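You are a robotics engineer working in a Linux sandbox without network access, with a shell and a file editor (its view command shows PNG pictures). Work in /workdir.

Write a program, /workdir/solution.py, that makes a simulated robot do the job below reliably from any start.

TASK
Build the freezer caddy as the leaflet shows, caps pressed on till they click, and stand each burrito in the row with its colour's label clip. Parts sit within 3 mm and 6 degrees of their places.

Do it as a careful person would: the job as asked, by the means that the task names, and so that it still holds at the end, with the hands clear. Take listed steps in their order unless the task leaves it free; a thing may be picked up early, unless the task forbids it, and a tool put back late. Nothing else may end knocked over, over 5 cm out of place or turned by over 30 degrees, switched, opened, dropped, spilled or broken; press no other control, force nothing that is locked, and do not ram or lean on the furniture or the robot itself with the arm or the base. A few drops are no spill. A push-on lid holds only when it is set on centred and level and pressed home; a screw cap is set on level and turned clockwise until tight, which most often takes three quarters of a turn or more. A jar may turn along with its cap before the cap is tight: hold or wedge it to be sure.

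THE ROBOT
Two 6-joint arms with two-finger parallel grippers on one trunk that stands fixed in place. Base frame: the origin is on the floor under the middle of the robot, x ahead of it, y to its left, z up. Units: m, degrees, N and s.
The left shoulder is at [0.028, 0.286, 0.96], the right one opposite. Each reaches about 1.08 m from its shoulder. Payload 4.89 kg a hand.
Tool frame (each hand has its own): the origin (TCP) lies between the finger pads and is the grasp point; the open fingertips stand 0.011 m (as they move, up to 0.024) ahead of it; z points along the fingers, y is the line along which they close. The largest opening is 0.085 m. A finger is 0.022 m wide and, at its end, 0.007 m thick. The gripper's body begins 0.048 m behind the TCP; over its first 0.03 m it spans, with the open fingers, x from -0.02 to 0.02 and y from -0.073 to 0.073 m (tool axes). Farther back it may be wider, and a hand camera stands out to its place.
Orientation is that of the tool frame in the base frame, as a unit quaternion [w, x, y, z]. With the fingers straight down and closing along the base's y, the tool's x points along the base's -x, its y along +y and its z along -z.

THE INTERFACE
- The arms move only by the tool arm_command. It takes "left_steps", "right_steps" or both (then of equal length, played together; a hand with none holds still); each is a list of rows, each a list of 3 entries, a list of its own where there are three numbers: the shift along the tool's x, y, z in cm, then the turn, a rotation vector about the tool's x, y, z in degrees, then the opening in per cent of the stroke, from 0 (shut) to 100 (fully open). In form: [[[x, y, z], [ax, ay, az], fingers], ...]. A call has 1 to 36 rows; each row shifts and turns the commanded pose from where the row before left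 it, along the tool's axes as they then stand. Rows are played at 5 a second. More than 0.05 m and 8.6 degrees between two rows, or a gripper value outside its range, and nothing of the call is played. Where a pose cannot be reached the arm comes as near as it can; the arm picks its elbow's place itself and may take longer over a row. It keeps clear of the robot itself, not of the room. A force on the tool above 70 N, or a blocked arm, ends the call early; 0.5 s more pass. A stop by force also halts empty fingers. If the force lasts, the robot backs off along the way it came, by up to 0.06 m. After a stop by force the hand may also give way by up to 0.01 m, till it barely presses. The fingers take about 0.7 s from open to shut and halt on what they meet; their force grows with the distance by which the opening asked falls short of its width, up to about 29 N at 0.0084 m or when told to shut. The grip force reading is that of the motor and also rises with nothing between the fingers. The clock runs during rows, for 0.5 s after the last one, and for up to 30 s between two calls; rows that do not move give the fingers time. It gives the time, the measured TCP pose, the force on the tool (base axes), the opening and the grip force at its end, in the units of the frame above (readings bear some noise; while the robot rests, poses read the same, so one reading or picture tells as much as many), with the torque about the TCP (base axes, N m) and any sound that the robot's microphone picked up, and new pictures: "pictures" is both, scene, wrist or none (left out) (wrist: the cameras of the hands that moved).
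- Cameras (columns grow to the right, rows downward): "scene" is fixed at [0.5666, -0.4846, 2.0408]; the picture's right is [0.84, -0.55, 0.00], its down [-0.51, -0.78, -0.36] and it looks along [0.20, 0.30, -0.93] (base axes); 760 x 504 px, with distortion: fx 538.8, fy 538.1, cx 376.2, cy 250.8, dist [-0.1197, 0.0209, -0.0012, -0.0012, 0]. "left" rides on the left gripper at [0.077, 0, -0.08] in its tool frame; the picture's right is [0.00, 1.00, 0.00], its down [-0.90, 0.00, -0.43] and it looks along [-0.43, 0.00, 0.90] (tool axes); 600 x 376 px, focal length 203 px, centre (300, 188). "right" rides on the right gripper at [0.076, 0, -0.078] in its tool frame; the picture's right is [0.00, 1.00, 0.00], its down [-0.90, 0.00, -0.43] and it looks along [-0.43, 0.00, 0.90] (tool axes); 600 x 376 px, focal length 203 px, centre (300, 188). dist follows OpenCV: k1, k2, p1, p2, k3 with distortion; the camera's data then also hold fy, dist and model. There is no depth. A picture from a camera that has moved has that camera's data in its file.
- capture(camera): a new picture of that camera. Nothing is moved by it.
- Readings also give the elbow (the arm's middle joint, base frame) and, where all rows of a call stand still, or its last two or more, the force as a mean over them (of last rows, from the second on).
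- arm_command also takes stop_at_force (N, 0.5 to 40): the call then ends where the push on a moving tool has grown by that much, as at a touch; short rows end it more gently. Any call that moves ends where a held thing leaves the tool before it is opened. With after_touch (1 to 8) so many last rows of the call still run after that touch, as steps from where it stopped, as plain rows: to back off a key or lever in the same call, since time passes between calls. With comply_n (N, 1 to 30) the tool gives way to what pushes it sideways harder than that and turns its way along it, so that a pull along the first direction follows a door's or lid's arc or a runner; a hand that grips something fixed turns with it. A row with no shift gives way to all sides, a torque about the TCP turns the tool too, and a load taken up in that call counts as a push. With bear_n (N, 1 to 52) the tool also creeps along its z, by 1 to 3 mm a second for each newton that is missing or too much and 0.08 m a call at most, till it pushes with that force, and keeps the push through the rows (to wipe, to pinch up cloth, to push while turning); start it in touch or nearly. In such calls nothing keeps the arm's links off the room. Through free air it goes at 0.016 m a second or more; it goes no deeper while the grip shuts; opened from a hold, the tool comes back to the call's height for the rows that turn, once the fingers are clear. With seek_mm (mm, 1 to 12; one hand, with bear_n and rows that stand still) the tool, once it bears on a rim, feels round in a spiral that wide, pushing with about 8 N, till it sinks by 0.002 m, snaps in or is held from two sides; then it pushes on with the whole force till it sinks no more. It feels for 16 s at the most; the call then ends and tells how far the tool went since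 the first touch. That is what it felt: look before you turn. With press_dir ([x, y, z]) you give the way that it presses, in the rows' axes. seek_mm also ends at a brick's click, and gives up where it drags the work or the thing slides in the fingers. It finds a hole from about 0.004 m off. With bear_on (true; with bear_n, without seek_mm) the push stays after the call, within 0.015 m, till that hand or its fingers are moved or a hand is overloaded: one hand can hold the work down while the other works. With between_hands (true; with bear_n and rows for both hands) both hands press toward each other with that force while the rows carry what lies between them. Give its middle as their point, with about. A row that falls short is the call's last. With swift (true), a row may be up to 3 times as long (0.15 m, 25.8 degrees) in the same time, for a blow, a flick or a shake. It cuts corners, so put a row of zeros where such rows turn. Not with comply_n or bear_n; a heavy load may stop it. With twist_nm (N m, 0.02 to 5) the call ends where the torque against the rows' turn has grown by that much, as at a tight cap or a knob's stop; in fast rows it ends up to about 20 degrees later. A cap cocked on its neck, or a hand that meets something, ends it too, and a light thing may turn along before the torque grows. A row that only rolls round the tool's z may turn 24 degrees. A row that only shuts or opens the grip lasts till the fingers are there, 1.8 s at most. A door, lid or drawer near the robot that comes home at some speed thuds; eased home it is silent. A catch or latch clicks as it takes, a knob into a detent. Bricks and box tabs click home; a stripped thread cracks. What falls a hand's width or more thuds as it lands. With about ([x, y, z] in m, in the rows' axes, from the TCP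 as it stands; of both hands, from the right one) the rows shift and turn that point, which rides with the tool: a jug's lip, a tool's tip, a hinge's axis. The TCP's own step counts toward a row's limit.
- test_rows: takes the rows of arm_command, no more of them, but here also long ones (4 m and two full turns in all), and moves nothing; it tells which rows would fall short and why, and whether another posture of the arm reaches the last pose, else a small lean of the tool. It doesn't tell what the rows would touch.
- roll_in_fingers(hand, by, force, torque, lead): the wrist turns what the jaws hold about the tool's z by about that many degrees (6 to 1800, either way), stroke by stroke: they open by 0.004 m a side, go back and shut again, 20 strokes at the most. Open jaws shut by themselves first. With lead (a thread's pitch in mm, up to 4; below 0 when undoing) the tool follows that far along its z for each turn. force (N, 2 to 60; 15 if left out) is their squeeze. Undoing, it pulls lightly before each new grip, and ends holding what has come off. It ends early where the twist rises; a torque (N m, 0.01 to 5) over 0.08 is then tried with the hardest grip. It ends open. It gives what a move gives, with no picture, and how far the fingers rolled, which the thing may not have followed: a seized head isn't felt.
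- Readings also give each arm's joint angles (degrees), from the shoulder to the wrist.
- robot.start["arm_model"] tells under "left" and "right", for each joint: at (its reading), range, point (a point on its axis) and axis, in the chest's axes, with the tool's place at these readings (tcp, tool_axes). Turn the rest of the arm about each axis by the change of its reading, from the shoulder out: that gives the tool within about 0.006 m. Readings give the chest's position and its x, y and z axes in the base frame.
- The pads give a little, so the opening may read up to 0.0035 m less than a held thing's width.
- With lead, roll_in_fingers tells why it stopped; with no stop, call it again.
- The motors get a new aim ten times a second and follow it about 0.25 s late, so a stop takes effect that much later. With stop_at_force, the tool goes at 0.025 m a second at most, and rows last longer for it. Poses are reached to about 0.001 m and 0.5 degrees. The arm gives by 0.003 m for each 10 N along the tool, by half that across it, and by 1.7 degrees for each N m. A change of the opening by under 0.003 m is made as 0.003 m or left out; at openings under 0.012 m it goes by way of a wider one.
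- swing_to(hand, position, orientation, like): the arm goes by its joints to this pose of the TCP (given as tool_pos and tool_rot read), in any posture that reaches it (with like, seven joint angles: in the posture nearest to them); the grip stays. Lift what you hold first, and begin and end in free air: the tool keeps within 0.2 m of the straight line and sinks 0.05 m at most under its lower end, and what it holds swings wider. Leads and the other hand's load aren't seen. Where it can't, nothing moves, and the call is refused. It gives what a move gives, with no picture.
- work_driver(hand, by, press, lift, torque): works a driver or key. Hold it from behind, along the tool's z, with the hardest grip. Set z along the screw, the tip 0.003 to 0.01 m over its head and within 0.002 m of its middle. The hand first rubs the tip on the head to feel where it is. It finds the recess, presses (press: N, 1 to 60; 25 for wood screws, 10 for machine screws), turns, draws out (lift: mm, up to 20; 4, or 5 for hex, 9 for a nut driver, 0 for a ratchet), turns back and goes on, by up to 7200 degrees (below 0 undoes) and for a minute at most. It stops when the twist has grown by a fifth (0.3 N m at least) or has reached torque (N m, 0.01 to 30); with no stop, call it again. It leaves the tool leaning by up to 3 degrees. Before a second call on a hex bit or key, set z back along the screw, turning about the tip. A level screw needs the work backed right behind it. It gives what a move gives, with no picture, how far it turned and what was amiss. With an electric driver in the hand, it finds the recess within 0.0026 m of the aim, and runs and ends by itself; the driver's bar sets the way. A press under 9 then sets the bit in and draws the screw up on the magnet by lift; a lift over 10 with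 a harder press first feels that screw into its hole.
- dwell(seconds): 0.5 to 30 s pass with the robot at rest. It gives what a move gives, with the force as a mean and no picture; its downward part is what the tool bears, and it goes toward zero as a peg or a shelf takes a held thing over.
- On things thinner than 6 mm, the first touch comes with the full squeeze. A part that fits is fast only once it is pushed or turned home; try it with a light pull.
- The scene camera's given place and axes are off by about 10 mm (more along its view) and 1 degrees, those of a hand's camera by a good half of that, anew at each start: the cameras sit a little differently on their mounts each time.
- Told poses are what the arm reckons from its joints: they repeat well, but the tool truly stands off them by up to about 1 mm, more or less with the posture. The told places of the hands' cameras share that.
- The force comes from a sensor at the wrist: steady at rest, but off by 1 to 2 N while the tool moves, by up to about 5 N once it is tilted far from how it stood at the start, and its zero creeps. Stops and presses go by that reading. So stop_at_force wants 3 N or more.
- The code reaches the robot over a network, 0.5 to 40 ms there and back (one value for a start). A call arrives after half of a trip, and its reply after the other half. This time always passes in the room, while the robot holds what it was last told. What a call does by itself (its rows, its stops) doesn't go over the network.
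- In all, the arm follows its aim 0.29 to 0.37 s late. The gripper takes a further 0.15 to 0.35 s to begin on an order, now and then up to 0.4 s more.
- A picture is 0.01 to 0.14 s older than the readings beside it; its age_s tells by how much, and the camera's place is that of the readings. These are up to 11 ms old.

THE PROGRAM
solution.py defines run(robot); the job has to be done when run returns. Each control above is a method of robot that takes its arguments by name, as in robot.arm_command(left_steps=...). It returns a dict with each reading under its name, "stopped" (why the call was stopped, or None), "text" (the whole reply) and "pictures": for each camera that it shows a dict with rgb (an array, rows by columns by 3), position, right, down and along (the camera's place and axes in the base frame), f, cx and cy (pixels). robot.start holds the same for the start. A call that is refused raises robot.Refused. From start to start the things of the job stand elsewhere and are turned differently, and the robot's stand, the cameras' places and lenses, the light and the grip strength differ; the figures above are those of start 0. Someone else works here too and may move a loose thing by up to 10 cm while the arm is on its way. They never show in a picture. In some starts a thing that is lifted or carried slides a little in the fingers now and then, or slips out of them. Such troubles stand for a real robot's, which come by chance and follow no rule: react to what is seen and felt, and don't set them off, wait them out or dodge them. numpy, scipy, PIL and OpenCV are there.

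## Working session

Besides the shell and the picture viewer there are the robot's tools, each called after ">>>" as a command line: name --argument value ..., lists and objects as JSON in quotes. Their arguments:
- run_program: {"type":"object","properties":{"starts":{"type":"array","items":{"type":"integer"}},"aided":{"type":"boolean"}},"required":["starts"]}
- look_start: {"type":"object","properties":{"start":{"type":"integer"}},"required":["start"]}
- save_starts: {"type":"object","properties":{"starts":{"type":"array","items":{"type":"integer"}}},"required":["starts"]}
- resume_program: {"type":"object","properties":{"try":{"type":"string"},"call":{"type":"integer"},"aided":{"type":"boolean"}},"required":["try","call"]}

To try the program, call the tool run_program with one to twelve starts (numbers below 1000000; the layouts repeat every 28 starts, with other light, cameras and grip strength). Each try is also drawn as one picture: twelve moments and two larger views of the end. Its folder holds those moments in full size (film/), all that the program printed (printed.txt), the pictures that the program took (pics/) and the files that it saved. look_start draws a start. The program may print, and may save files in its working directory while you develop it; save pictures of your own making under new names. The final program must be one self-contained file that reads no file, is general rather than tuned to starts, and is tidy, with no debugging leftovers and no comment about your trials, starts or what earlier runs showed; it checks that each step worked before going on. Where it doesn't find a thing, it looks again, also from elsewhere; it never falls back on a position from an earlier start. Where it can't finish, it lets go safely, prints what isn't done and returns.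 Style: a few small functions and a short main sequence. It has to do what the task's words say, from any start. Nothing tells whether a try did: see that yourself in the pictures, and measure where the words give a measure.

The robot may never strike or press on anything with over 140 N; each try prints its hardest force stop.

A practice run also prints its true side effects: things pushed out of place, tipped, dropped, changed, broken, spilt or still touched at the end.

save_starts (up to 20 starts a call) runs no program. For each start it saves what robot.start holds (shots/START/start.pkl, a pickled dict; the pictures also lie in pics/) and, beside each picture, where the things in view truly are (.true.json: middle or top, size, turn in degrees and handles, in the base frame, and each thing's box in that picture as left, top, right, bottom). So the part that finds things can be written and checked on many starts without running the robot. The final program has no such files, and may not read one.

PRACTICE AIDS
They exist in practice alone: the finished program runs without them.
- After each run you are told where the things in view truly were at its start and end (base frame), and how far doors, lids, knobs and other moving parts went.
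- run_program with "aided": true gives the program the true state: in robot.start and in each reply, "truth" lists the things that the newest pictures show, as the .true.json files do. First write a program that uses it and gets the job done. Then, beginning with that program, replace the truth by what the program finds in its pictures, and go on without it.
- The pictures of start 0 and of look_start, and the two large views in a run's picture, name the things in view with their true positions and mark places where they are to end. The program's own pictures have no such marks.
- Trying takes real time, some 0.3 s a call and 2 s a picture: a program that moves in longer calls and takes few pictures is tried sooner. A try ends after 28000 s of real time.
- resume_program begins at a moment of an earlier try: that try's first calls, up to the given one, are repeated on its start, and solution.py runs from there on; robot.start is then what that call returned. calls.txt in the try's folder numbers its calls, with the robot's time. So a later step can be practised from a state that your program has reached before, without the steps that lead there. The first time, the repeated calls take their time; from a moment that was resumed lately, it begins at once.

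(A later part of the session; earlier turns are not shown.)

```bash
cd /workdir; cat src/e_plan.py src/f_bench.py src/g_survey.py
```

```text
# ---------------------------------------------------------------- planning

# pose is the part's, turned to suit the grasp; the empty hand comes from or goes to away, the full one to above
Hold = namedtuple("Hold", "cost arm grasp pose tool away above brush", defaults=[0])
# the arm presses a part at tool and makes the motions; poses are all those that the part is to pass, also later on
Haul = namedtuple("Haul", "arm tool motions poses")
FAIR = 160  # the cost of taking and leaving a part beyond which it is better grasped anew on the way


def total_cost(holds):
    return sum(hold.cost for hold in holds)


def carried(hold, motion):
    """The hold for a part that has made this motion."""
    return hold._replace(**{key: motion @ getattr(hold, key) for key in ("pose", "tool", "away", "above")})


def headroom(shape, pose, obstacles, margin):
    """How far a part has to rise from this pose to be clear of everything."""
    return next((lift for lift in range(10, 150, 5)
                 if clearance([Thing(shape, shift(z=lift) @ pose)], obstacles) >= margin), 150)


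def room(arm, tool, gap, obstacles):
    """The arm's clearance in a pose; its larger parts are known less exactly than the fingers."""
    hand, *links = arm.body(arm.posture(tool), gap)
    return min(clearance([hand], obstacles), clearance(links, obstacles) - 5)


def stances(shape, pose, arm, grasp, lift, drops=(0,), skews=(0,), steep=True):
    """The ways in which an arm reaches a part with one grasp, the easiest first."""
    found = []
    for level in (pose @ twin @ grasp.pose for twin in shape.twins):
        if level[2, 2] > -0.1 or steep and (level[2, 2] > -0.45 or abs(level[2, 1]) > max(0.2, shape.rounding / 36)):
            continue
        for drop, skew in product(drops, skews):
            tool = shift(z=drop) @ turned(level @ shift(z=15), turn(z=skew)) @ shift(z=-15)
            above = shift(z=lift - drop) @ tool
            away = next(filter(arm.reaches, (tool @ shift(z=-back) for back in (80, 60, 40))), None)
            if away is not None and arm.reaches(above) and arm.reaches(tool):
                cost = grasp.cost + max(arm.strain(tool), arm.strain(above)) + drop + skew ** 2
                found.append(Hold(cost, arm, grasp._replace(opening=min(grasp.opening + abs(skew), OPEN)),
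                                  tool @ inv(grasp.pose), tool, away, above))
    return sorted(found, key=lambda hold: hold.cost)


def roomy(holds, obstacles):
    """The best of these holds among those that touch nothing on the way in and out."""
    best = None
    for hold in holds:
        if best and hold.cost >= best.cost:
            break
        poses = [(hold.tool @ nudge(offset(hold.tool, hold.away) * i / 3), hold.grasp.opening) for i in range(4)]
        poses += [(shift(z=lift) @ hold.tool, hold.grasp.width)
                  for lift in np.linspace(hold.grasp.graze, (hold.above - hold.tool)[2, 3], 3)]
        least = 40
        for tool, gap in poses:
            least = min(least, room(hold.arm, tool, gap, obstacles) + hold.brush) if least > 1 else least
        cost = hold.cost + 3 * max(5 - least, 0)
        if least > 1 and (not best or cost < best.cost):
            best = hold._replace(cost=cost)
    return best


def pickups(part, arms, obstacles, skews=(0,), stride=1):
    """For each arm and grasp, the holds in which it reaches a part. A part in hand has just the one."""
    arm = part.holder
    if arm:
        grasp = arm.grasp._replace(pose=inv(part.local))
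        return [(grasp, [Hold(0, arm, grasp, part.pose, arm.pose, arm.pose, arm.pose)])]
    lift = headroom(part.shape, part.pose, obstacles, 5)
    skews, steep = ((0,), False) if part.askew else (skews, True)
    return [(grasp, [hold._replace(brush=part.brush)
                     for hold in stances(part.shape, part.pose, arm, grasp, lift, skews=skews, steep=steep)])
            for arm, grasp in product(arms, part.shape.grasps[::stride])]


def feasible(takes, obstacles):
    """For each of these takes that has room, its best hold."""
    return filter(None, (roomy(holds, obstacles) for _, holds in takes))


def direct(shape, takes, goal, obstacles, drops=(0,)):
    """The best two holds with one grasp: one of the takes, and one for leaving the part at goal."""
    hover = headroom(shape, goal, obstacles, 15)
    choices = [(holds, stances(shape, goal, holds[0].arm, grasp, hover, drops)) for grasp, holds in takes if holds]
    best, least = None, np.inf
    for takes, leaves in sorted(filter(all, choices), key=lambda pair: pair[0][0].cost + pair[1][0].cost):
        if takes[0].cost + leaves[0].cost >= least:
            break
        take = roomy(takes, obstacles)
        leave = take and roomy(leaves, obstacles)
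        if leave and take.cost + leave.cost < least:
            best, least = (take, leave), take.cost + leave.cost
    return best


def meeting(shape, grasps, places, obstacles):
    """The easiest holds in which two hands share a part in the air, with these grasps, at one of these places."""
    across = sum(arm.side * placed(grasp.pose, np.array([0, 0, -200])) for arm, grasp in grasps.items())
    along = sum(grasp.pose[:3, 2] for grasp in grasps.values()) + 0.01
    facing = turn(*Rotation.align_vectors([[0, 1, 0], [0, 0, -1]], [across, along])[0].as_rotvec(degrees=True))
    pairs = []
    for place, pitch, yaw in product(places, (0, -25, 25, -50), (0, 20, -20)):
        pose = shift(*place) @ turn(z=yaw) @ turn(y=pitch) @ facing
        holds = [Hold(arm.strain(pose @ grasp.pose) + place[2] / 4, arm, grasp, pose, pose @ grasp.pose,
                      pose @ grasp.pose @ shift(z=-70), pose @ grasp.pose) for arm, grasp in grasps.items()]
        if all(hold.arm.reaches(tool) for hold in holds for tool in (hold.tool, hold.away)):
            pairs.append(holds)
    for holds in sorted(pairs, key=total_cost)[:40]:
        first, second = (hold.arm.body(hold.arm.posture(hold.tool), hold.grasp.opening) for hold in holds)
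        if (clearance(first + second + [Thing(shape, holds[0].pose)], obstacles) > 20
                and min(clearance(first[1:], second), clearance(second[1:], first)) > 15):
            return holds


def relay(shape, takes, goal, arms, places, obstacles):
    """Holds for taking a part, giving it and receiving it in a grasp that suits its goal."""
    hover = headroom(shape, goal, obstacles, 15)
    leaves = filter(None, (roomy(stances(shape, goal, arm, grasp, hover, shape.drops), obstacles)
                           for arm, grasp in product(arms, shape.grasps)))
    pairs = [pair for pair in product(feasible(takes, obstacles), leaves) if pair[0].arm is not pair[1].arm]
    hand = lambda grasp, twin: [Thing(piece, twin @ grasp.pose) for piece in (fingers(grasp.opening), FITTINGS, PALM)]
    apart = ((take, leave, twin) for take, leave in sorted(pairs, key=total_cost)
             for twin in shape.twins if clearance(hand(take.grasp, STILL), hand(leave.grasp, twin)) > 8)
    for take, leave, twin in islice(apart, 40):
        holds = meeting(shape, {take.arm: take.grasp, leave.arm: leave.grasp._replace(pose=twin @ leave.grasp.pose)},
                        places, obstacles)
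        if holds:
            return take, holds[0], holds[1]._replace(grasp=leave.grasp)


def strokes(part, pose, site):
    """Short drags of a part, each as the spot along it that is pressed and the pose after it.

    A round part only goes along its axis. A flat panel can also be swung about either end."""
    if part.shape.rounding and abs(pose[2, 2]) < 0.5:
        return [(0, shift(*pose[:2, 2] * length) @ pose) for length in (20, -20)]
    found = [(0, shift(*site[:3, :2] @ way) @ pose) for way in product((0, 20, -20), repeat=2) if any(way)]
    if part.shape in PANELS and abs(pose[2, 1]) > 0.99:
        end = part.shape.halves[0, 0] - 15
        found += [(spot, turned(pose @ shift(-spot), turn(z=angle)) @ shift(spot))
                  for spot, angle in product((end, -end), (15, -15))]
    return found


def slides(part, site, obstacles):
    """Chains of strokes that keep a part on the counter, the shortest first. It may rub along its neighbours."""
    tight = min(clearance([part], obstacles), 2) - 3 - part.brush
    queue, seen = [(0, 0, [(None, part.pose)])], set()
    while queue:
        cost, _, chain = heappop(queue)
        spot, pose = chain[-1]
        way = offset(part.pose, pose)
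        cell = (*np.round(way[:3] / 14), *np.round(way[3:] / 15))
        if cell in seen:
            continue
        seen.add(cell)
        space = clearance([Thing(part.shape, pose)], obstacles)
        if spot is None or space > tight and all((inv(site) @ pose @ shift(x))[1, 3] > -165 for x in (0, spot)):
            if spot is not None:
                yield chain[1:], space
            for index, (pressed, after) in enumerate(strokes(part, pose, site)):
                effort = norm((after - pose)[:2, 3]) + (after - pose)[0, 3] / 2 + 60 * (pressed != spot)
                effort += max(10 - space, 0)
                heappush(queue, (cost + effort, (len(seen), index), chain + [(pressed, after)]))


def presses(part, spot, arms, obstacles):
    """Arms, and their poses with the shut fingertips just over a spot along a part; the easiest first."""
    middle, up = np.array([spot, 0, 0]), part.pose[2, :3]
    top = shift(*placed(part.pose, middle)) @ shift(z=106 - part.shape.entry(middle + 100 * up, -up[None]).min())
    tools = [top @ pointing(heading, tilt) @ turn(z=spin) @ shift(z=-fingertip(0))
             for heading, tilt, spin in product(range(-90, 91, 15), (0, 15, 30, 45, 55), range(0, 360, 90))]
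    return sorted(((arm, tool) for arm, tool in product(arms, tools) if passes(arm, tool, obstacles)),
                  key=lambda press: press[0].strain(press[1]))


def passes(arm, tool, obstacles):
    """Whether an arm with shut fingers can come down to a pose."""
    tools = tool, shift(z=40) @ tool
    return all(map(arm.reaches, tools)) and all(room(arm, tool, 0, obstacles) > 3 for tool in tools)


def handy(shape, pose, arms, obstacles):
    """Whether a part could be grasped at a pose, even if it arrives a little off."""
    parts = (Thing(shape, turned(pose, nudge([5 * x, 5 * y, 0, 0, 0, 5 * x * y]))) for x, y in CORNERS)
    stride = 7 if shape in PANELS else 1
    return all(any(feasible(pickups(part, arms, obstacles, stride=stride), obstacles)) for part in parts)


def haul(part, site, arms, obstacles):
    """How to begin dragging a part to where it can be grasped, or one that leans to where it falls over."""
    choices = lru_cache(lambda spot: presses(part, spot, arms, obstacles)[:60])
    for chain, space in islice(slides(part, site, obstacles[1:]), 900):
        spot, end = chain[0][0], chain[-1][1]
        if choices(spot) and (space > 5 if part.askew else handy(part.shape, end, arms, obstacles)):
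            motions = [pose @ inv(part.pose) for _, pose in takewhile(lambda stroke: stroke[0] == spot, chain)]
            plans = [(arm, tool, list(takewhile(lambda motion: passes(arm, motion @ tool, obstacles), motions)))
                     for arm, tool in choices(spot)]
            plan = max(plans, key=lambda plan: len(plan[2]))
            if len(plan[2]) >= min(len(motions), 3):
                return Haul(*plan, [pose for _, pose in chain])


def claim(arm, tools, gap, shape, poses):
    """Stand-ins for the room that an arm and a part take up in these poses."""
    links = [link for tool in tools for link in arm.body(arm.posture(tool), gap)]
    return links + [Thing(shape, pose) for pose in poses]


# ---------------------------------------------------------------- the bench

class Bench:
    """The two arms and what is known of the things on the counter."""

    def __init__(self, robot):
        self.robot, self.arms = robot, [Arm(robot, "left"), Arm(robot, "right")]
        self.things = [Thing(TOP, shift(z=COUNTER))]
        self.site = shift(800, 0, COUNTER) @ turn(z=-90)  # the middle of the work, with y toward the wall
        self.base = None

    def other(self, arm):
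        return self.arms[arm is self.arms[0]]

    def held_by(self, holder):
        return [thing for thing in self.things if thing.holder is holder]

    def loose(self, shape):
        return [thing for thing in self.held_by(None) if thing.shape is shape]

    def loose_parts(self):
        return [thing for thing in self.held_by(None) if isinstance(thing.shape, Part)]

    def loads(self):
        return [thing for thing in self.things if thing.holder in self.arms]

    def built(self):
        """The rigid parts that are in the caddy."""
        return [part for part in self.held_by(self.base) if part.shape.rounding < 10]

    def filled(self, goal):
        return any(part.holder and norm((part.local - goal)[:3, 3]) < 20 for part in self.held_by(self.base))

    def missing(self):
        return [(shape, goal) for shape, goal in STEPS if not self.filled(goal)]

    def free_slots(self, places=SLOTS):
        """Where a panel could stand in a rack."""
        slots = [rack.pose @ shift(0, y, 38) for rack in self.loose(RACK) for y in places]
        return [slot for slot in slots if all(norm((thing.pose - slot)[:3, 3]) > 20 for thing in self.things)]

    def without(self, *things):
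        return [thing for thing in self.things if thing not in things]

    def margin(self, arm, tool, more=()):
        """The clearance of an arm, and of what it holds, from all else."""
        other, load = self.other(arm), self.held_by(arm)
        movers = arm.body(arm.posture(tool), arm.gap) + [Thing(part.shape, tool @ part.local) for part in load]
        return clearance(movers, [*self.without(*load), *other.body(other.posture(other.pose), other.gap), *more])

    def travel(self, arm, goal):
        """Go by the first route whose clearance grows well from that at its two ends."""
        if within(arm.pose, goal, 2, 1):
            return
        ends = [(pose[:3, 3], self.margin(arm, pose)) for pose in (arm.pose, goal)]
        for care in (0.6, 0.4, 0.2):
            def free(pose):
                wanted = [min(margin, care * margin) - 1 + care * norm(pose[:3, 3] - end) / 2.4 for end, margin in ends]
                return self.margin(arm, pose) >= min(40 * care, *wanted)
            for poses in self.routes(arm, goal, free):
                if all(map(free, poses)):
                    return arm.move(poses)
        raise Trouble(f"no free way for the {arm.name} arm")

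    def routes(self, arm, goal, free):
        """Routes to try. A load is kept low over the counter where that can be done."""
        if self.held_by(arm):
            for track in self.tracks(arm.pose[:2, 3], goal[:2, 3], self.held_by(arm)[0].shape):
                yield from arm.skim(track, goal, free)
        start, end = arm.posture(arm.pose), arm.posture(goal)
        yield arm.arc([start, end])
        for height, middle in (1070, []), (1150, []), (1250, []), (1250, [arm.posture(arm.home)]):
            yield arm.arc([start, arm.raised(start, height), *middle, arm.raised(end, height), end])

    def tracks(self, start, end, load):
        """Ways over the counter, straight or by the caddy's corners; first those where a fall would do least harm."""
        def cost(track):
            points = np.vstack([np.linspace(a, b, int(norm(b - a) / 5) + 1) for a, b in zip(track, track[1:])])
            x, y, _ = placed(inv(self.base.pose), np.c_[points, points[:, 0] * 0]).T
            over, behind = (abs(x) < 90) & (abs(y) < 62), (abs(x) < 120) & (y > 62)
            return len(points) + 3 * over.sum() * (load.radius < 40) + behind.sum()
        corners = [placed(self.base.pose, np.array([125 * x, 90 * y, 0]))[:2] for x, y in CORNERS]
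        detours = [[], *zip(corners), *product(corners, corners)]
        return sorted(([start, *detour, end] for detour in detours), key=cost)[:2] + [[start, end]]

    def stand_by(self, arm):
        """Move an arm out of the way; with a load it stays over the counter."""
        waiting = arm.looking(placed(self.site, np.array([-arm.side * 420, -100, 0])), DOWN, 350)
        self.travel(arm, waiting if self.held_by(arm) else arm.home)

    def look(self, arm):
        other = self.other(arm)
        return View(arm, self.robot.capture(camera=arm.name)["pictures"][arm.name],
                    other.body(other.posture(other.pose), other.gap))

    def tour(self, arm, stops, centre=(0, 0, 0)):
        """Take pictures. A stop is a place (outward, back and up from centre), a side, a tilt and a distance."""
        self.stand_by(self.other(arm))
        views = []
        for x, y, z, side, tilt, distance in stops:
            pose = arm.looking(placed(self.site, np.add([-arm.side * x, y, z], centre)),
                               self.site @ pointing(90 - arm.side * side, tilt), distance)
            if arm.reaches(pose) and self.margin(arm, pose) > 25:
                self.travel(arm, pose)
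                views.append(self.look(arm))
        return views


# ---------------------------------------------------------------- finding things

FIRST_LOOKS = [(100, 0, 0, 0, 25, 430), (200, 0, 0, 30, 15, 450), (0, -80, 0, 15, 10, 450)]
AROUND_BASE = [(0, 0, 30, 0, 10, 270), (0, 0, 30, 80, 15, 280), (0, 0, 30, -60, 20, 280), (0, 0, 30, 45, 55, 280)]
OVER_COUNTER = [(200, -60, 0, 0, 5, 380), (420, 20, 0, 0, 15, 400), (260, 110, 0, 0, 25, 360)]
CLOSE_UP = [(0, 0, 0, 0, 15, 210), (0, 0, 0, 80, 35, 210), (0, 0, 0, -50, 35, 210)]
MATCH, TRACE = 0.35, 0.2  # the shares of its outline that a thing must show to be located, and to be there at all


def refit(views, thing, others, reaches=(6, 4, 3, 2)):
    """Fit a thing that lies about or is held; returns how well it matches."""
    play = [4, 0.5, 4, 1, 4, 0.5] if thing.holder else [4, 4, 3, 3, 3, 3] if thing.askew else [5, 5, 0, 0, 0, 4]
    others = others + [Thing(RACK_LOAD, STILL, thing)] * (thing.shape is RACK)
    return fit(product(views, [thing]), others, {thing: play}, reaches)[thing]


def calibrate(base, arm, views):
    """Fit the bare base together with the place of the arm's camera."""
    loose = {base: [10, 10, 2, 0, 0, 4], arm.mount: [6, 6, 10, 1, 1, 1]}
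    fit(product(views, [base]), [], loose, (14, 14, 12, 8, 5, 3))
    sights = [(view, thing) for view in views for thing in (base, view.robot_parts[-1])]
    return fit(sights, [], loose, (5, 3, 2, 1.5, 1.5))[base]


def find_base(bench):
    """Find the base and the leaflet, and calibrate the cameras on the way. Returns the pictures."""
    views = {arm: [] for arm in bench.arms}
    for stop in FIRST_LOOKS:
        for arm in bench.arms:
            views[arm] += bench.tour(arm, [stop])
        seen = sum(views.values(), [])
        base = Thing(BASE, next(guesses(seen, BASE, [], bench.site)))
        if refit(seen, base, [], (12, 8, 5)) > 0.1:
            break
    bench.base, bench.site = base, base.pose
    leaflet = Thing(LEAFLET, bench.site @ shift(0, 171) @ turn(x=-30))
    bench.things += [base, leaflet, Thing(LEAFLET_FOOT, turn(x=30), leaflet)]
    for arm in reversed(bench.arms):
        views[arm] += bench.tour(arm, AROUND_BASE)
        match = calibrate(base, arm, views[arm])
        print("cal", arm.name, round(match, 2), offset(arm.told_mount, arm.mount.local).round(1), offset(bench.site, bench.base.pose).round(1))  #DBG
        if match < MATCH:
            raise Trouble("the caddy's base was not found")
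    return [view for arm in bench.arms for view in views[arm][:-1]]


def right_way_up(views, part):
    """The pose of a part, turned so that its marks are where the pictures show them, and in doubt upright."""
    shape = part.shape

    def marked(view, pose):
        eye = (inv(pose) @ view.camera)[:3, 3]
        pale, *beside = sample(view.channel(shape.colour), view.project(pose, shape.marks)).T
        contrast = np.clip(np.min(beside, axis=0) - pale, -0.1, 0.5).mean() - 0.04
        return contrast * max(eye @ shape.face / norm(eye) - 0.3, 0) * (200 / norm(eye)) ** 2

    def support(pose):
        return pose[2, 2] / 10 + sum(marked(view, pose @ twin) for view, twin in product(views, HALF_TURN))

    return max(part.pose, part.pose @ turn(y=180), key=support)


def candidates(bench, views, shape):
    """Poses worth trying for a shape: by its colour, and in or on the racks."""
    poses = list(guesses(views, shape, bench.things, bench.site))
    if shape is RACK:
        return [poses[0] @ shift(y=y) for y in range(-24, 41, 8)]
    if shape in PANELS:
        return poses + bench.free_slots()
    return poses + [shift(z=8) @ pose for pose in poses if clearance([Thing(shape, pose)], bench.loose(RACK)) < 6]


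def possible(bench, thing):
    """Whether a thing would neither hang in the air nor reach into another."""
    solid = [other for other in bench.things if other.shape is not RACK]
    return bool(thing.holder) or clearance([thing], solid) > -6 and clearance([thing], bench.things) < 12


def search(bench, views, shape, anyhow, doubted):
    """Look for one more thing of this shape. After trouble it may lie anyhow, or have fallen into its place."""
    poses = candidates(bench, views, shape) + [thing.pose for thing in doubted if thing.shape is shape]
    things = [Thing(shape, pose) for pose in poses]
    matches = {thing: refit(views, thing, bench.things) - thing.askew / 10 for thing in things}
    if anyhow and shape is not RACK:
        for thing in (Thing(shape, pose) for pose in tumbles(views, shape, bench.things, bench.site)):
            matches[thing] = refit(views, thing, bench.things, (12, 8, 6, 4, 3, 2)) - 0.1
        for part in (Thing(shape, goal, bench.base) for kind, goal in bench.missing() if kind is shape):
            matches[part] = fit(product(views, [part]), bench.things, {part: [1, 1, 0.5, 1, 1, 1]})[part]
    best = max(matches, key=lambda thing: matches[thing] * possible(bench, thing))
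    if matches[best] > MATCH and possible(bench, best):
        if shape is not RACK and len(shape.marks) and (anyhow or best.pose[2, 2] < 0.5) and not best.holder:
            best.local = right_way_up(views, best)
        bench.things.append(best)
    print("  found" if best in bench.things else "  NOT found", "again" * anyhow, shape.name, np.sort(list(matches.values()))[::-1][:4], "askew" * int(best.askew), describe(bench, best))  #DBG


def update(bench, views, anyhow=False, doubted=()):
    """Check what is known against the pictures and search them for what is missing; returns what is newly found."""
    doubted = [*doubted, *(thing for thing in bench.held_by(None)
                           if thing.shape in SEARCH_ORDER and refit(views, thing, bench.things) < MATCH + 0.1)]
    for thing in doubted: print("  doubted", thing.shape.name, describe(bench, thing))  #DBG
    bench.things = bench.without(*doubted)
    known = len(bench.things)
    for shape in dict.fromkeys(SEARCH_ORDER):
        for _ in range(SEARCH_ORDER.count(shape) - sum(thing.shape is shape for thing in bench.things)):
            search(bench, views, shape, anyhow, doubted)
    return bench.things[known:]


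def reconsider(bench, views, thing, match, starts, play):
    """Fit a thing afresh from each start. It is moved, and that is told, only if it then matches clearly better."""
    sights = list(product(views, [thing] + bench.built() * (thing is bench.base)))
    results = [(match + 0.08, thing.local)]
    for thing.local in starts:
        results.append((fit(sights, bench.things, {thing: play}, (12, 8, 5, 3, 2, 1.5))[thing], thing.local))
    best, thing.local = max(results, key=lambda result: result[0])
    return best > match + 0.08


def relocate(bench, views):
    """Find the caddy again, in case it has been moved."""
    base = bench.base
    match = fit(product(views, [base, *bench.built()]), bench.things, {base: [1.5, 1.5, 0.7, 0, 0, 0.7]})[base]
    guess = next(guesses(views, BASE, bench.without(base, *bench.held_by(base)), bench.site))
    reconsider(bench, views, base, match, [base.local, guess], [6, 6, 0, 0, 0, 3])
    print("  caddy", round(match, 2), offset(base.local, guess).round(1), offset(bench.site, base.pose).round(1))  #DBG


def look_round(bench, stops, side=0, centre=(0, 0, 0)):
    """Pictures from both hands, taken from a little to the side if asked."""
    stops = [(x, y, z, heading + side, tilt, distance) for x, y, z, heading, tilt, distance in stops]
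    return [view for arm in bench.arms for view in bench.tour(arm, stops, centre)]
```

```bash
cd /workdir; cat src/a_geometry.py src/b_shapes.py src/c_arm.py
```

```text
"""Build the freezer caddy and fill it, with two arms and their hand cameras.

Lengths are in mm, angles in degrees, poses are 4 x 4 matrices in the robot's base frame.
The caddy's own frame lies on the counter under its middle: x to the right, y to the back.
"""
from collections import namedtuple
from contextlib import suppress
from functools import lru_cache
from heapq import heappop, heappush
from itertools import islice, product, takewhile

import cv2
import numpy as np
from numpy.linalg import inv, norm
from scipy.ndimage import gaussian_filter, maximum_filter, maximum_filter1d
from scipy.spatial.transform import Rotation


class Trouble(Exception):
    """A step did not work out."""


class Misplanned(Trouble):
    """A closer look has shown that a step needs another plan."""


# ---------------------------------------------------------------- poses

def shift(x=0, y=0, z=0):
    pose = np.eye(4)
    pose[:3, 3] = x, y, z
    return pose


def turn(x=0, y=0, z=0):
    pose = np.eye(4)
    pose[:3, :3] = cv2.Rodrigues(np.radians([x, y, z]))[0]
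    return pose


def nudge(amounts):
    """The pose for six numbers: a shift and a rotation vector."""
    return shift(*amounts[:3]) @ turn(*amounts[3:])


def offset(a, b):
    """The six numbers that lead from pose a to pose b, in a's axes."""
    step = inv(a) @ b
    return np.r_[step[:3, 3], Rotation.from_matrix(step[:3, :3]).as_rotvec(degrees=True)]


def within(a, b, distance, angle):
    way = offset(a, b)
    return norm(way[:3]) <= distance and norm(way[3:]) <= angle


def turned(pose, motion):
    """The pose after a motion about its own origin, along the outer axes."""
    return shift(*pose[:3, 3]) @ motion @ shift(*-pose[:3, 3]) @ pose


def placed(pose, points):
    return points @ pose[:3, :3].T + pose[:3, 3]


STILL = np.eye(4)
DOWN = turn(y=180)  # fingers down, camera on the side of -x


def pointing(heading, tilt):
    """A tool orientation whose fingers lean by tilt toward heading."""
    return turn(z=heading) @ turn(y=-tilt) @ DOWN


class Frame:
    """A pose, given relative to whatever holds it."""

    def __init__(self, local, holder=None):
        self.local, self.holder = local, holder

    @property
    def pose(self):
        return self.holder.pose @ self.local if self.holder else self.local

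    def attach(self, holder):
        self.local, self.holder = inv(holder.pose) @ self.pose if holder else self.pose, holder


class Thing(Frame):
    brush = 0  # how far fingers that reach for it may push into its neighbours

    def __init__(self, shape, local, holder=None):
        super().__init__(local, holder)
        self.shape = shape

    @property
    def askew(self):
        """Whether it lies otherwise than on a level surface."""
        ups = [(twin @ inv(rest))[:3, 2] for twin, rest in product(self.shape.twins, self.shape.rests)]
        return (ups @ self.pose[2, :3]).max() < 1 - 1e-9


# ---------------------------------------------------------------- shapes

def block(x, y, z):
    """The corners of a box; a side is a range, or a width about zero."""
    return np.array(list(product(*[s if np.ndim(s) else (-s / 2, s / 2) for s in (x, y, z)])), float)


def lathe(profile, x=0, y=0):
    angles = np.radians(np.arange(0, 360, 15))
    return np.array([(x + r * np.cos(a), y + r * np.sin(a), z) for r, z in profile for a in angles])


class Shape:
    """Convex pieces. Their boxes, with edges rounded off, stand in for them in tests of room and sight.

    Only the exact pieces are matched to pictures. The rests are the ways in which it can lie on the counter,
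    the twins the turns that leave it as it is."""

    def __init__(self, name, colour, exact, rough=(), rounding=0, rests=(STILL,), twins=(STILL,)):
        self.name, self.colour, self.rounding, self.rests, self.twins = name, colour, rounding, rests, twins
        self.exact, self.pieces = exact, [*exact, *rough]
        low, high = np.array([p.min(0) for p in self.pieces]), np.array([p.max(0) for p in self.pieces])
        self.middles, self.halves = (low + high) / 2, (high - low) / 2
        self.corners = np.vstack(self.pieces)
        self.radius = norm(self.corners, axis=1).max()

    def distance(self, points):
        outside = abs(points[:, None] - self.middles) - self.halves + self.rounding
        return (norm(np.maximum(outside, 0), axis=2) + np.minimum(outside.max(2), 0)).min(1) - self.rounding

    def entry(self, eye, rays):
        """After how many of its lengths each ray meets each piece."""
        rays = np.where(abs(rays) < 1e-6, 1e-6, rays)[:, None]
        middle, half = (self.middles - eye) / rays, (self.halves - self.rounding / 6) / abs(rays)
        near, far = (middle - half).max(2), (middle + half).min(2)
        return np.where((near < far) & (far > 0), near, np.inf)

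    @lru_cache(None)
    def balls(self):
        """Balls that fill the shape, as rows of x, y, z and radius."""
        balls = []
        for middle, half in zip(self.middles, self.halves):
            radius = half.min()
            axes = [np.linspace(radius - h, h - radius, int(np.ceil(2 * (h - radius) / max(radius, 6))) + 1)
                    for h in half]
            balls += [(*(middle + p), radius) for p in product(*axes)]
            balls += [(*(middle + p), self.rounding) for p in block(*2 * (half - self.rounding))]
        return np.unique(np.round(balls, 2), axis=0)


def clearance(movers, obstacles):
    """The least distance between two sets of things, up to 40 mm."""
    centres = np.vstack([placed(mover.pose, mover.shape.balls()[:, :3]) for mover in movers])
    radii = np.concatenate([mover.shape.balls()[:, 3] for mover in movers])
    least = 40
    for thing in obstacles:
        pose = thing.pose
        near = norm(centres - pose[:3, 3], axis=1) < thing.shape.radius + radii + max(least, 0)
        if near.any():
            least = min(least, (thing.shape.distance((centres[near] - pose[:3, 3]) @ pose[:3, :3]) - radii[near]).min())
    return least


# ---------------------------------------------------------------- the robot's shapes

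OPEN = 85
PAD = [(10.8, -38), (10.8, -4), (9.5, -0.9), (6.5, 0.4)]  # half of a finger's outline, back from its tip
FOREARM = Shape("forearm", "", [block(80, 80, (0, 435))], rounding=40)
WRIST_BEAM = Shape("wrist", "", [block(84, 230, 84)], rounding=38)
WRIST_JOINT = Shape("wrist", "", [block((-58, 142), 84, 84)], rounding=34)
PALM = Shape("palm", "", [block(78, 78, (-300, -74))], rounding=30)
FITTINGS = Shape("camera and plug", "", [block((35, 100), 42, (-118, -72)), block((-57, -26), 38, (-122, -74))])


def fingertip(gap):
    """How far the fingertips stand ahead of the tool point."""
    return np.sqrt(57 ** 2 - (gap / 2 - 5.7) ** 2) - 32.5


@lru_cache(None)
def fingers(gap):
    half, tip = gap / 2 + 0.3, fingertip(gap)
    pads = [np.array([(side * x, s * y, tip + z) for x, z in PAD for side in (-1, 1) for y in (half, half + 6.4)])
            for s in (-1, 1)]
    links = [block(40, max(gap + 62, 124), (-80, tip - 66))]
    for s in (-1, 1):
        links += [block(15, (s * (half + 6), s * (half + 12)), (tip - 38, tip - 6)),
                  block(34, (s * half * 0.75, s * (half + 27)), (tip - 51, tip - 39)),
                  block(39, (s * half * 0.4, s * (half + 36)), (tip - 66, tip - 51))]
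    return Shape("fingers", "black", pads, links)


# ---------------------------------------------------------------- the kit

# graze is how far the shut fingertips may seem to reach into what the part lies on
Grasp = namedtuple("Grasp", "pose width opening cost graze", defaults=[0])


def grasp(point, heading, tilt, beyond, width, opening, cost=0):
    """A grasp whose fingertips reach this far beyond a point of the part."""
    return Grasp(shift(*point) @ pointing(heading, tilt) @ shift(z=beyond - fingertip(width)), width, opening, cost)


class Part(Shape):
    """A shape to be put into the caddy.

    marks tell its top from its bottom: each is a pale point, followed by points in full colour. They lie on face.
    sag is how far it may come to hang lower by sliding in the fingers.
    dither is how far along and across it is shifted at a rim that it meets on its way home.
    drops are the heights from which it may slide home, skews the angles by which closing fingers may turn it."""

    def __init__(self, name, colour, exact, rests, twins, grasps, dither,
                 marks=(), face=(0, 1, 0), sag=0, rounding=0, drops=(0,), skews=()):
        super().__init__(name, colour, exact, rounding=rounding, rests=rests, twins=twins)
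        self.grasps, self.marks, self.face, self.sag, self.drops = grasps, np.array(marks, float), face, sag, drops
        self.skews = sorted([0, *skews, *np.negative(skews)], key=abs)
        pattern = [(0, 0), (1, 0), (-1, 0), (0, 1), (0, -1), (2, 0), (-2, 0), (1, 1), (-1, -1), (0, 2), (0, -2)]
        self.offsets = list(dict.fromkeys((x * dither[0], y * dither[1]) for x, y in pattern))


HALF_TURN = [STILL, turn(z=180)]
ANY_TURN = [turn(z=angle) for angle in range(0, 360, 15)]


def panel(name, colour, length, notches, ears=0):
    pieces = [block(length, 4, 60)] + [block(length + 2 * ears, 4, (10.5, 30))] * (ears > 0)
    spots = [x for x in (0, 6, -12, -24, 24, -51, -60) if abs(x) < length / 2 - 20]
    from_top = [grasp((x * (np.sign(tilt) or 1), 0, 30 - depth), 0, tilt, depth, 4, 21, abs(x) / 4 + 14 - depth)
                for tilt in (0, 15, -15, 25, -25, 35, -35, 45, -45) for x in spots for depth in (14, 8)]
    from_below = [grip._replace(pose=turn(y=180) @ grip.pose) for grip in from_top[::3]]
    from_ends = [grasp((side * (12 - length / 2), 0, z), 0, side * tilt, 10, 4, 21, 20)
                 for side in (1, -1) for tilt in (60, 90, 120) for z in (0, 15, -15)]
    at_corners = [grasp((side * (5 - length / 2 - ears * (z > 0)), 0, z), 0, side * (90 - 2 * z + tilt), 4, 4, 14, 60)
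                  for side in (1, -1) for z in (24, -24) for tilt in (0, 25, -25, 50, -50)]
    by_edges = [grasp((x, 0, depth + abs(tilt) / 8), 0, tilt, 0, 60, opening,
                      abs(x) / 4 + abs(tilt) / 2 + depth + OPEN - opening)
                for x in (0, -20, 20, -40, 40, -56, 56, -70, 70) if abs(x) < length / 2 - 10
                for tilt in (0, 15, -15, 30, -30) for depth in (-8, -2.3) for opening in (76, 70)]
    by_edges = [grip._replace(pose=turn(x=-90) @ grip.pose, graze=5) for grip in by_edges]
    marks = [[(x + aside, 1, z) for aside in (0, -7, 7)]
             for x, depth in notches for z in np.linspace(depth, np.sign(depth) * 27, 5)]
    return Part(name, colour, pieces, [shift(z=38), shift(z=2) @ turn(x=90)], HALF_TURN,
                from_top + from_below + from_ends + at_corners + by_edges, (2, 1.5), marks, sag=25, skews=(3, 6))


def cap():
    grasps = [grasp((0, 0, -5 + 11 * abs(np.sin(np.radians(tilt)))), 0, tilt, 0, 24, 38)
              for tilt in (0, 10, 20, 30, 40, 50, -15, -30)]
    grasps += [grasp((0, 0, 0), 0, tilt, 7, 24, 38) for tilt in (90, 130, -130, 150, 180)]
    profile = [(12, -8), (12, 6.3), (11.5, 7.5), (10.3, 8)]
    rests = [shift(z=8), shift(z=12) @ turn(x=90), shift(z=8) @ turn(x=180)]
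    hole = [[point, (0, 0, -6)] for point in lathe([(8, -8)])]
    return Part("cap", "black", [lathe(profile)], rests, ANY_TURN, grasps, (1.5, 1.5), hole, (0, 0, -1), rounding=4)


def clip(colour):
    by_faces = [grasp((0, 0, 9), 0, tilt, 8, 10, 22) for tilt in (0, 15, 30, 45, -15, -30, 60, -60)]
    by_faces += [grasp((0, 0, 0), 0, tilt, 4, 10, 22) for tilt in (90, -90, 135, -135, 180)]
    by_ends = [grasp((0, y, z), heading, tilt * heading / 90, 0, 40, 54, 80) for heading in (90, -90)
               for y, z, tilt in ((0, 3, 0), (3, 6, 20), (2, 4, 35), (-5.5, 2, 45),
                                  (-5, 1, 55), (-2, 0, 90), (-5.5, 0, 135), (0, -3, 180))]
    rests = [shift(z=17), shift(z=5) @ turn(x=90)]
    label = [[(x, 5, z), (x, 5, -z)] for x in range(-14, 15, 2) for z in (7, 9, 11)]
    body = np.r_[block(40, 9.6, (-13, 17)), block(38, 9, (-15.2, 0))]
    return Part(colour + " clip", colour, [body], rests, HALF_TURN, by_faces + by_ends, (0, 1.2), label,
                drops=(0, 4, 8))


def burrito(colour):
    roll = lathe([(r, z * end) for r, z in ((21, 40), (19.8, 47), (17, 52.5), (11, 55)) for end in (-1, 1)])
    grasps = [grasp((0, 0, z), 0, tilt * side, beyond, 42, 52, abs(z - 30) / 4 + 12 - beyond)
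              for z in (35, 28, 10) for tilt in (30, 37, 45, 60, 90) for side in (1, -1) for beyond in (12, 6)]
    twins = [twin @ end for twin in ANY_TURN for end in (STILL, turn(x=180))]
    return Part(colour + " burrito", colour, [roll], [shift(z=21) @ turn(x=90)], twins, grasps, (3, 3),
                sag=8, rounding=19, drops=(0, 8, 16, 24), skews=(10, 20, 30, 40))


COUNTER = 910  # its height
CORNERS = list(product((-1, 1), (1, -1)))
SLOTS = (75, 25, -25, -75)  # one rack has a mere plate in place of the last
TOP = Shape("counter", "", [block(3000, 3000, (-100, 0))])
LEAFLET = Shape("leaflet", "paper", [block(420, (-1, 150), (0, 297))])
LEAFLET_FOOT = Shape("leaflet", "paper", [block(420, (0, 170), (0, 2)), block(420, (40, 170), (0, 60))])
RACK = Shape("rack", "wood", [block(90, 200, (0, 8))] + [block(90, (y - 9, y + 9), (8, 31)) for y in SLOTS],
             [block(118, (-82.5, -78.5), (8, 33))])
RACK_LOAD = Shape("whatever stands in a rack", "wood", [block(184, (y - 3, y + 3), (8, 68)) for y in SLOTS])
BASE = Shape("base", "grey", [block(199.6, 143.6, (0, 12))]
             + [block((76.2 * x, 91.8 * x), (48.3 * y, 63.7 * y), (12, 72)) for x, y in CORNERS]
             + [lathe([(4, 72), (4, 77), (3.5, 79), (2, 80.5)], 86 * x, 58 * y) for x, y in CORNERS])
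SIDE_PANEL = panel("side panel", "blue", 161, [(-28, 13), (28, 13)])
END_PANEL = panel("end panel", "blue", 105, [(0, 13)])
SHORT_DIVIDER = panel("short divider", "white", 107, [(0, 3)], ears=10.5)
LONG_DIVIDER = panel("long divider", "white", 163, [(-28, -3), (28, -3)], ears=10.5)
PANELS = SIDE_PANEL, END_PANEL, SHORT_DIVIDER, LONG_DIVIDER
CAP = cap()
RED_CLIP, GREEN_CLIP = clip("red"), clip("green")
RED_BURRITO, GREEN_BURRITO = burrito("red"), burrito("green")

# The leaflet's steps: what goes where in the caddy's frame.
STEPS = ([(SIDE_PANEL, shift(0, y, 42)) for y in (56, -56)]
         + [(END_PANEL, shift(x, 0, 42) @ turn(z=90)) for x in (84, -84)]
         + [(SHORT_DIVIDER, shift(x, 0, 42) @ turn(z=90)) for x in (-28, 28)]
         + [(LONG_DIVIDER, shift(0, 0, 42))]
         + [(CAP, shift(86 * x, 58 * y, 80.5)) for x, y in CORNERS]
         + [(RED_CLIP, shift(0, -56, 73)), (GREEN_CLIP, shift(0, 56, 73))]
         + [(RED_BURRITO, shift(x, -28, 67)) for x in (56, 0, -56)]
         + [(GREEN_BURRITO, shift(x, 28, 67)) for x in (-56, 0, 56)])

# Large things are looked for first, since a part of one could pass for a small one.
SEARCH_ORDER = ([RACK] * 2 + [SIDE_PANEL] * 2 + [END_PANEL] * 2 + [LONG_DIVIDER] + [SHORT_DIVIDER] * 2
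                + [RED_BURRITO] * 3 + [GREEN_BURRITO] * 3 + [RED_CLIP, GREEN_CLIP] + [CAP] * 4)


# ---------------------------------------------------------------- arms

UPPER, FORE, WRIST, SIDE, HAND = 425, 392, 100, 134, 242  # link lengths


def camera_pose(picture):
    pose = shift(*np.multiply(picture["position"], 1000))
    axes = np.column_stack([picture[key] for key in ("right", "down", "along")])
    pose[:3, :3] = Rotation.from_matrix(axes).as_matrix()
    return pose


class Arm:
    """One arm: its readings, its kinematics and its moves.

    A posture is (heading, shoulder, elbow, hand pitch, hand lean, hand spin)."""

    def __init__(self, robot, name):
        self.robot, self.name, self.side = robot, name, 1 if name == "left" else -1
        self.foot = shift(60, 420 * self.side, 960)
        self.home = shift(450, 380 * self.side, 1200) @ DOWN
        self.opening, self.grasp, self.sag, self.cast, self.heard = OPEN, None, 0, None, ""
        self.read(robot.start)
        self.told_mount = inv(self.pose) @ camera_pose(robot.start["pictures"][name])
        self.mount = Frame(self.told_mount)

    def read(self, reply):
        w, x, y, z = reply[self.name + "_tool_rot"]
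        self.pose = shift(*np.multiply(reply[self.name + "_tool_pos"], 1000))
        self.pose[:3, :3] = Rotation.from_quat([x, y, z, w]).as_matrix()
        self.gap = reply[self.name + "_finger_gap"] * 1000
        self.force = np.array(reply[self.name + "_wrist_force"])  #DBG
        self.stopped, self.heard = reply["stopped"], self.heard + str(reply.get("heard", ""))

    def posture(self, pose):
        wrist = placed(inv(self.foot) @ pose, np.array([0, 0, -HAND]))
        out = np.sqrt(max(wrist[0] ** 2 + wrist[1] ** 2 - SIDE ** 2, 1))
        heading = np.degrees(np.arctan2(wrist[1], wrist[0]) + self.side * np.arctan2(SIDE, out))
        hand = turn(z=-heading) @ pose @ DOWN
        pitch, lean = np.arctan2(hand[0, 2], hand[2, 2]), -np.arcsin(np.clip(hand[1, 2], -1, 1))
        spin = np.arctan2(hand[1, 0], hand[1, 1])
        out, up = out - WRIST * np.cos(pitch), wrist[2] + WRIST * np.sin(pitch)
        elbow = np.arccos(np.clip((out ** 2 + up ** 2 - UPPER ** 2 - FORE ** 2) / (2 * UPPER * FORE), -1, 1))
        shoulder = np.arctan2(out, up) - np.arctan2(FORE * np.sin(elbow), UPPER + FORE * np.cos(elbow))
        return np.r_[heading, np.degrees([shoulder, elbow, pitch, lean, spin])]

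    def links(self, posture):
        """The poses of forearm, wrist and tool."""
        heading, shoulder, elbow, pitch, lean, spin = posture
        forearm = self.foot @ turn(z=heading) @ turn(y=shoulder) @ shift(z=UPPER) @ turn(y=elbow)
        wrist = forearm @ shift(0, -self.side * SIDE, FORE) @ turn(y=pitch - shoulder - elbow)
        return forearm, wrist, wrist @ shift(WRIST) @ turn(x=lean) @ turn(z=spin) @ DOWN @ shift(z=HAND)

    def body(self, posture, gap):
        """The arm's parts, the fingers first."""
        forearm, wrist, tool = self.links(posture)
        return [Thing(fingers(round(gap)), tool), Thing(FITTINGS, tool), Thing(PALM, tool), Thing(WRIST_JOINT, wrist),
                Thing(WRIST_BEAM, wrist @ shift(y=self.side * SIDE / 2)), Thing(FOREARM, forearm)]

    def reaches(self, pose, slack=0):
        _, _, elbow, _, lean, spin = self.posture(pose)
        return 13 - slack < elbow < 150 + slack and abs(lean) < 70 + slack and abs(spin) < 168 + slack

    def strain(self, pose):
        """How awkward a pose is for the arm."""
        _, _, elbow, _, _, spin = self.posture(pose)
        tilt, roll = np.degrees(np.arccos(np.clip(-pose[2, 2], -1, 1))), abs(np.degrees(np.arcsin(pose[2, 1])))
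        return tilt / 6 + tilt ** 2 / 200 + roll + max(28 - elbow, 0) + abs(spin) / 20 + max(abs(spin) - 130, 0) / 2

    def looking(self, target, orientation, distance):
        """The tool pose that shows a target from this distance, or from as near as the arm reaches."""
        sight = orientation[:3, :3] @ [-0.14, 0, 0.99]
        camera = shift(*target - distance * sight - orientation[:3, 3]) @ orientation
        return self.drawn_in(camera @ shift(*-self.told_mount[:3, 3]))

    def drawn_in(self, pose):
        """The pose, brought toward the shoulder as far as is needed to reach it."""
        toward_shoulder = (self.foot - pose)[:2, 3] / 100
        return next(filter(self.reaches, (shift(*toward_shoulder * back) @ pose for back in range(40))), pose)

    def raised(self, posture, height):
        """The posture with the shoulder turned back until the tool is this high."""
        while self.links(posture)[2][2, 3] < height and posture[1] > -30:
            posture = posture - [0, 1, 0, 0, 0, 0]
        return posture

    def arc(self, postures):
        """Tool poses, a row apart, along a path that is straight in the joints."""
        poses = []
        for a, b in zip(postures, postures[1:]):
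            change = abs(b - a)
            count = int(max(change[:3].sum() / 3.5, norm(change[3:]) / 6.5 + change[0] / 8)) + 1
            shares = [0.3, *range(1, count), count - 0.3, count] if change.any() else []
            poses += [self.links(a + (b - a) * share / count)[2] for share in shares]
        return poses

    def skim(self, track, goal, free):
        """Yields the lowest route along a track on the counter that is free for a sagging load, if there is one."""
        start, end = self.posture(self.pose), self.posture(goal)
        run = np.r_[0, np.cumsum(norm(np.diff(track, axis=0), axis=1) + 0.01)]
        floor, poses, heights = min(self.pose[2, 3], goal[2, 3] - self.sag), [], []
        for share in np.linspace(0, 1, int(max(run[-1] / 22, norm(end - start) / 8)) + 2):
            pose = self.links(start + (end - start) * share)[2]
            pose[:3, 3] = *(np.interp(share * run[-1], run, line) for line in np.transpose(track)), 0
            clear = (z for z in floor + np.arange(0, 250, 12) if free(self.drawn_in(shift(z=z) @ pose)))
            heights.append(self.sag + next(clear, np.inf))
            poses.append(pose)
        heights[0], heights[-1] = self.pose[2, 3], goal[2, 3]
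        heights = maximum_filter1d(heights, 3)
        if np.isfinite(heights).all():
            poses = [self.drawn_in(shift(z=z) @ pose) for z, pose in zip(heights, poses)]
            if all(map(self.reaches, poses)):
                yield poses + [goal]

    def play(self, rows, **options):
        self.heard = ""
        for first in range(0, len(rows), 36):
            try:
                self.read(self.robot.arm_command(**{self.name + "_steps": rows[first:first + 36]}, **options))
            except self.robot.Refused as refusal:
                raise Trouble(f"a move was refused: {refusal}")
            if self.stopped and "left the tool" in self.stopped:
                raise Trouble(f"something slipped out of the {self.name} hand")
            if self.stopped:
                return

    def follow(self, poses, step=45, rest=1, **options):
        """Move through these poses in straight lines."""
        rows, here, fingers = [], self.pose, self.opening / OPEN * 100
        for goal in poses:
            way = offset(here, goal)
            count = int(max(norm(way[:3]) / step, norm(way[3:]) / 8.3)) + 1
            for i in range(count):
                stride = turn(*way[3:] * i / count)[:3, :3].T @ way[:3] / count
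                rows.append([list(stride / 10), list(way[3:] / count), fingers])
            here = goal
        self.play(rows + [[[0, 0, 0], [0, 0, 0], fingers]] * rest, **options)

    def move(self, poses, step=45, **options):
        """Follow poses through free air."""
        self.follow(poses, step, **options)
        if self.stopped or not within(self.pose, poses[-1], 5, 3):
            print("   SHORT", offset(poses[-1], self.pose).round(1), self.posture(poses[-1]).round(), self.posture(self.pose).round(), self.force)  #DBG
            raise Trouble(f"the {self.name} arm did not arrive: {self.stopped or 'it fell short'}")

    def settle(self, pose):
        """Move to a pose nearby, as exactly as the arm can."""
        for _ in range(3):
            if not within(self.pose, pose, 0.6, 0.35):
                self.follow([pose], step=20)

    def grip(self, opening):
        if opening != self.opening:
            self.opening = opening
            self.play([[[0, 0, 0], [0, 0, 0], opening / OPEN * 100]])

    def still_holds(self):
        self.play([[[0, 0, 0], [0, 0, 0], 0]] * 5)
        return self.gap > self.grasp.width - 3
```

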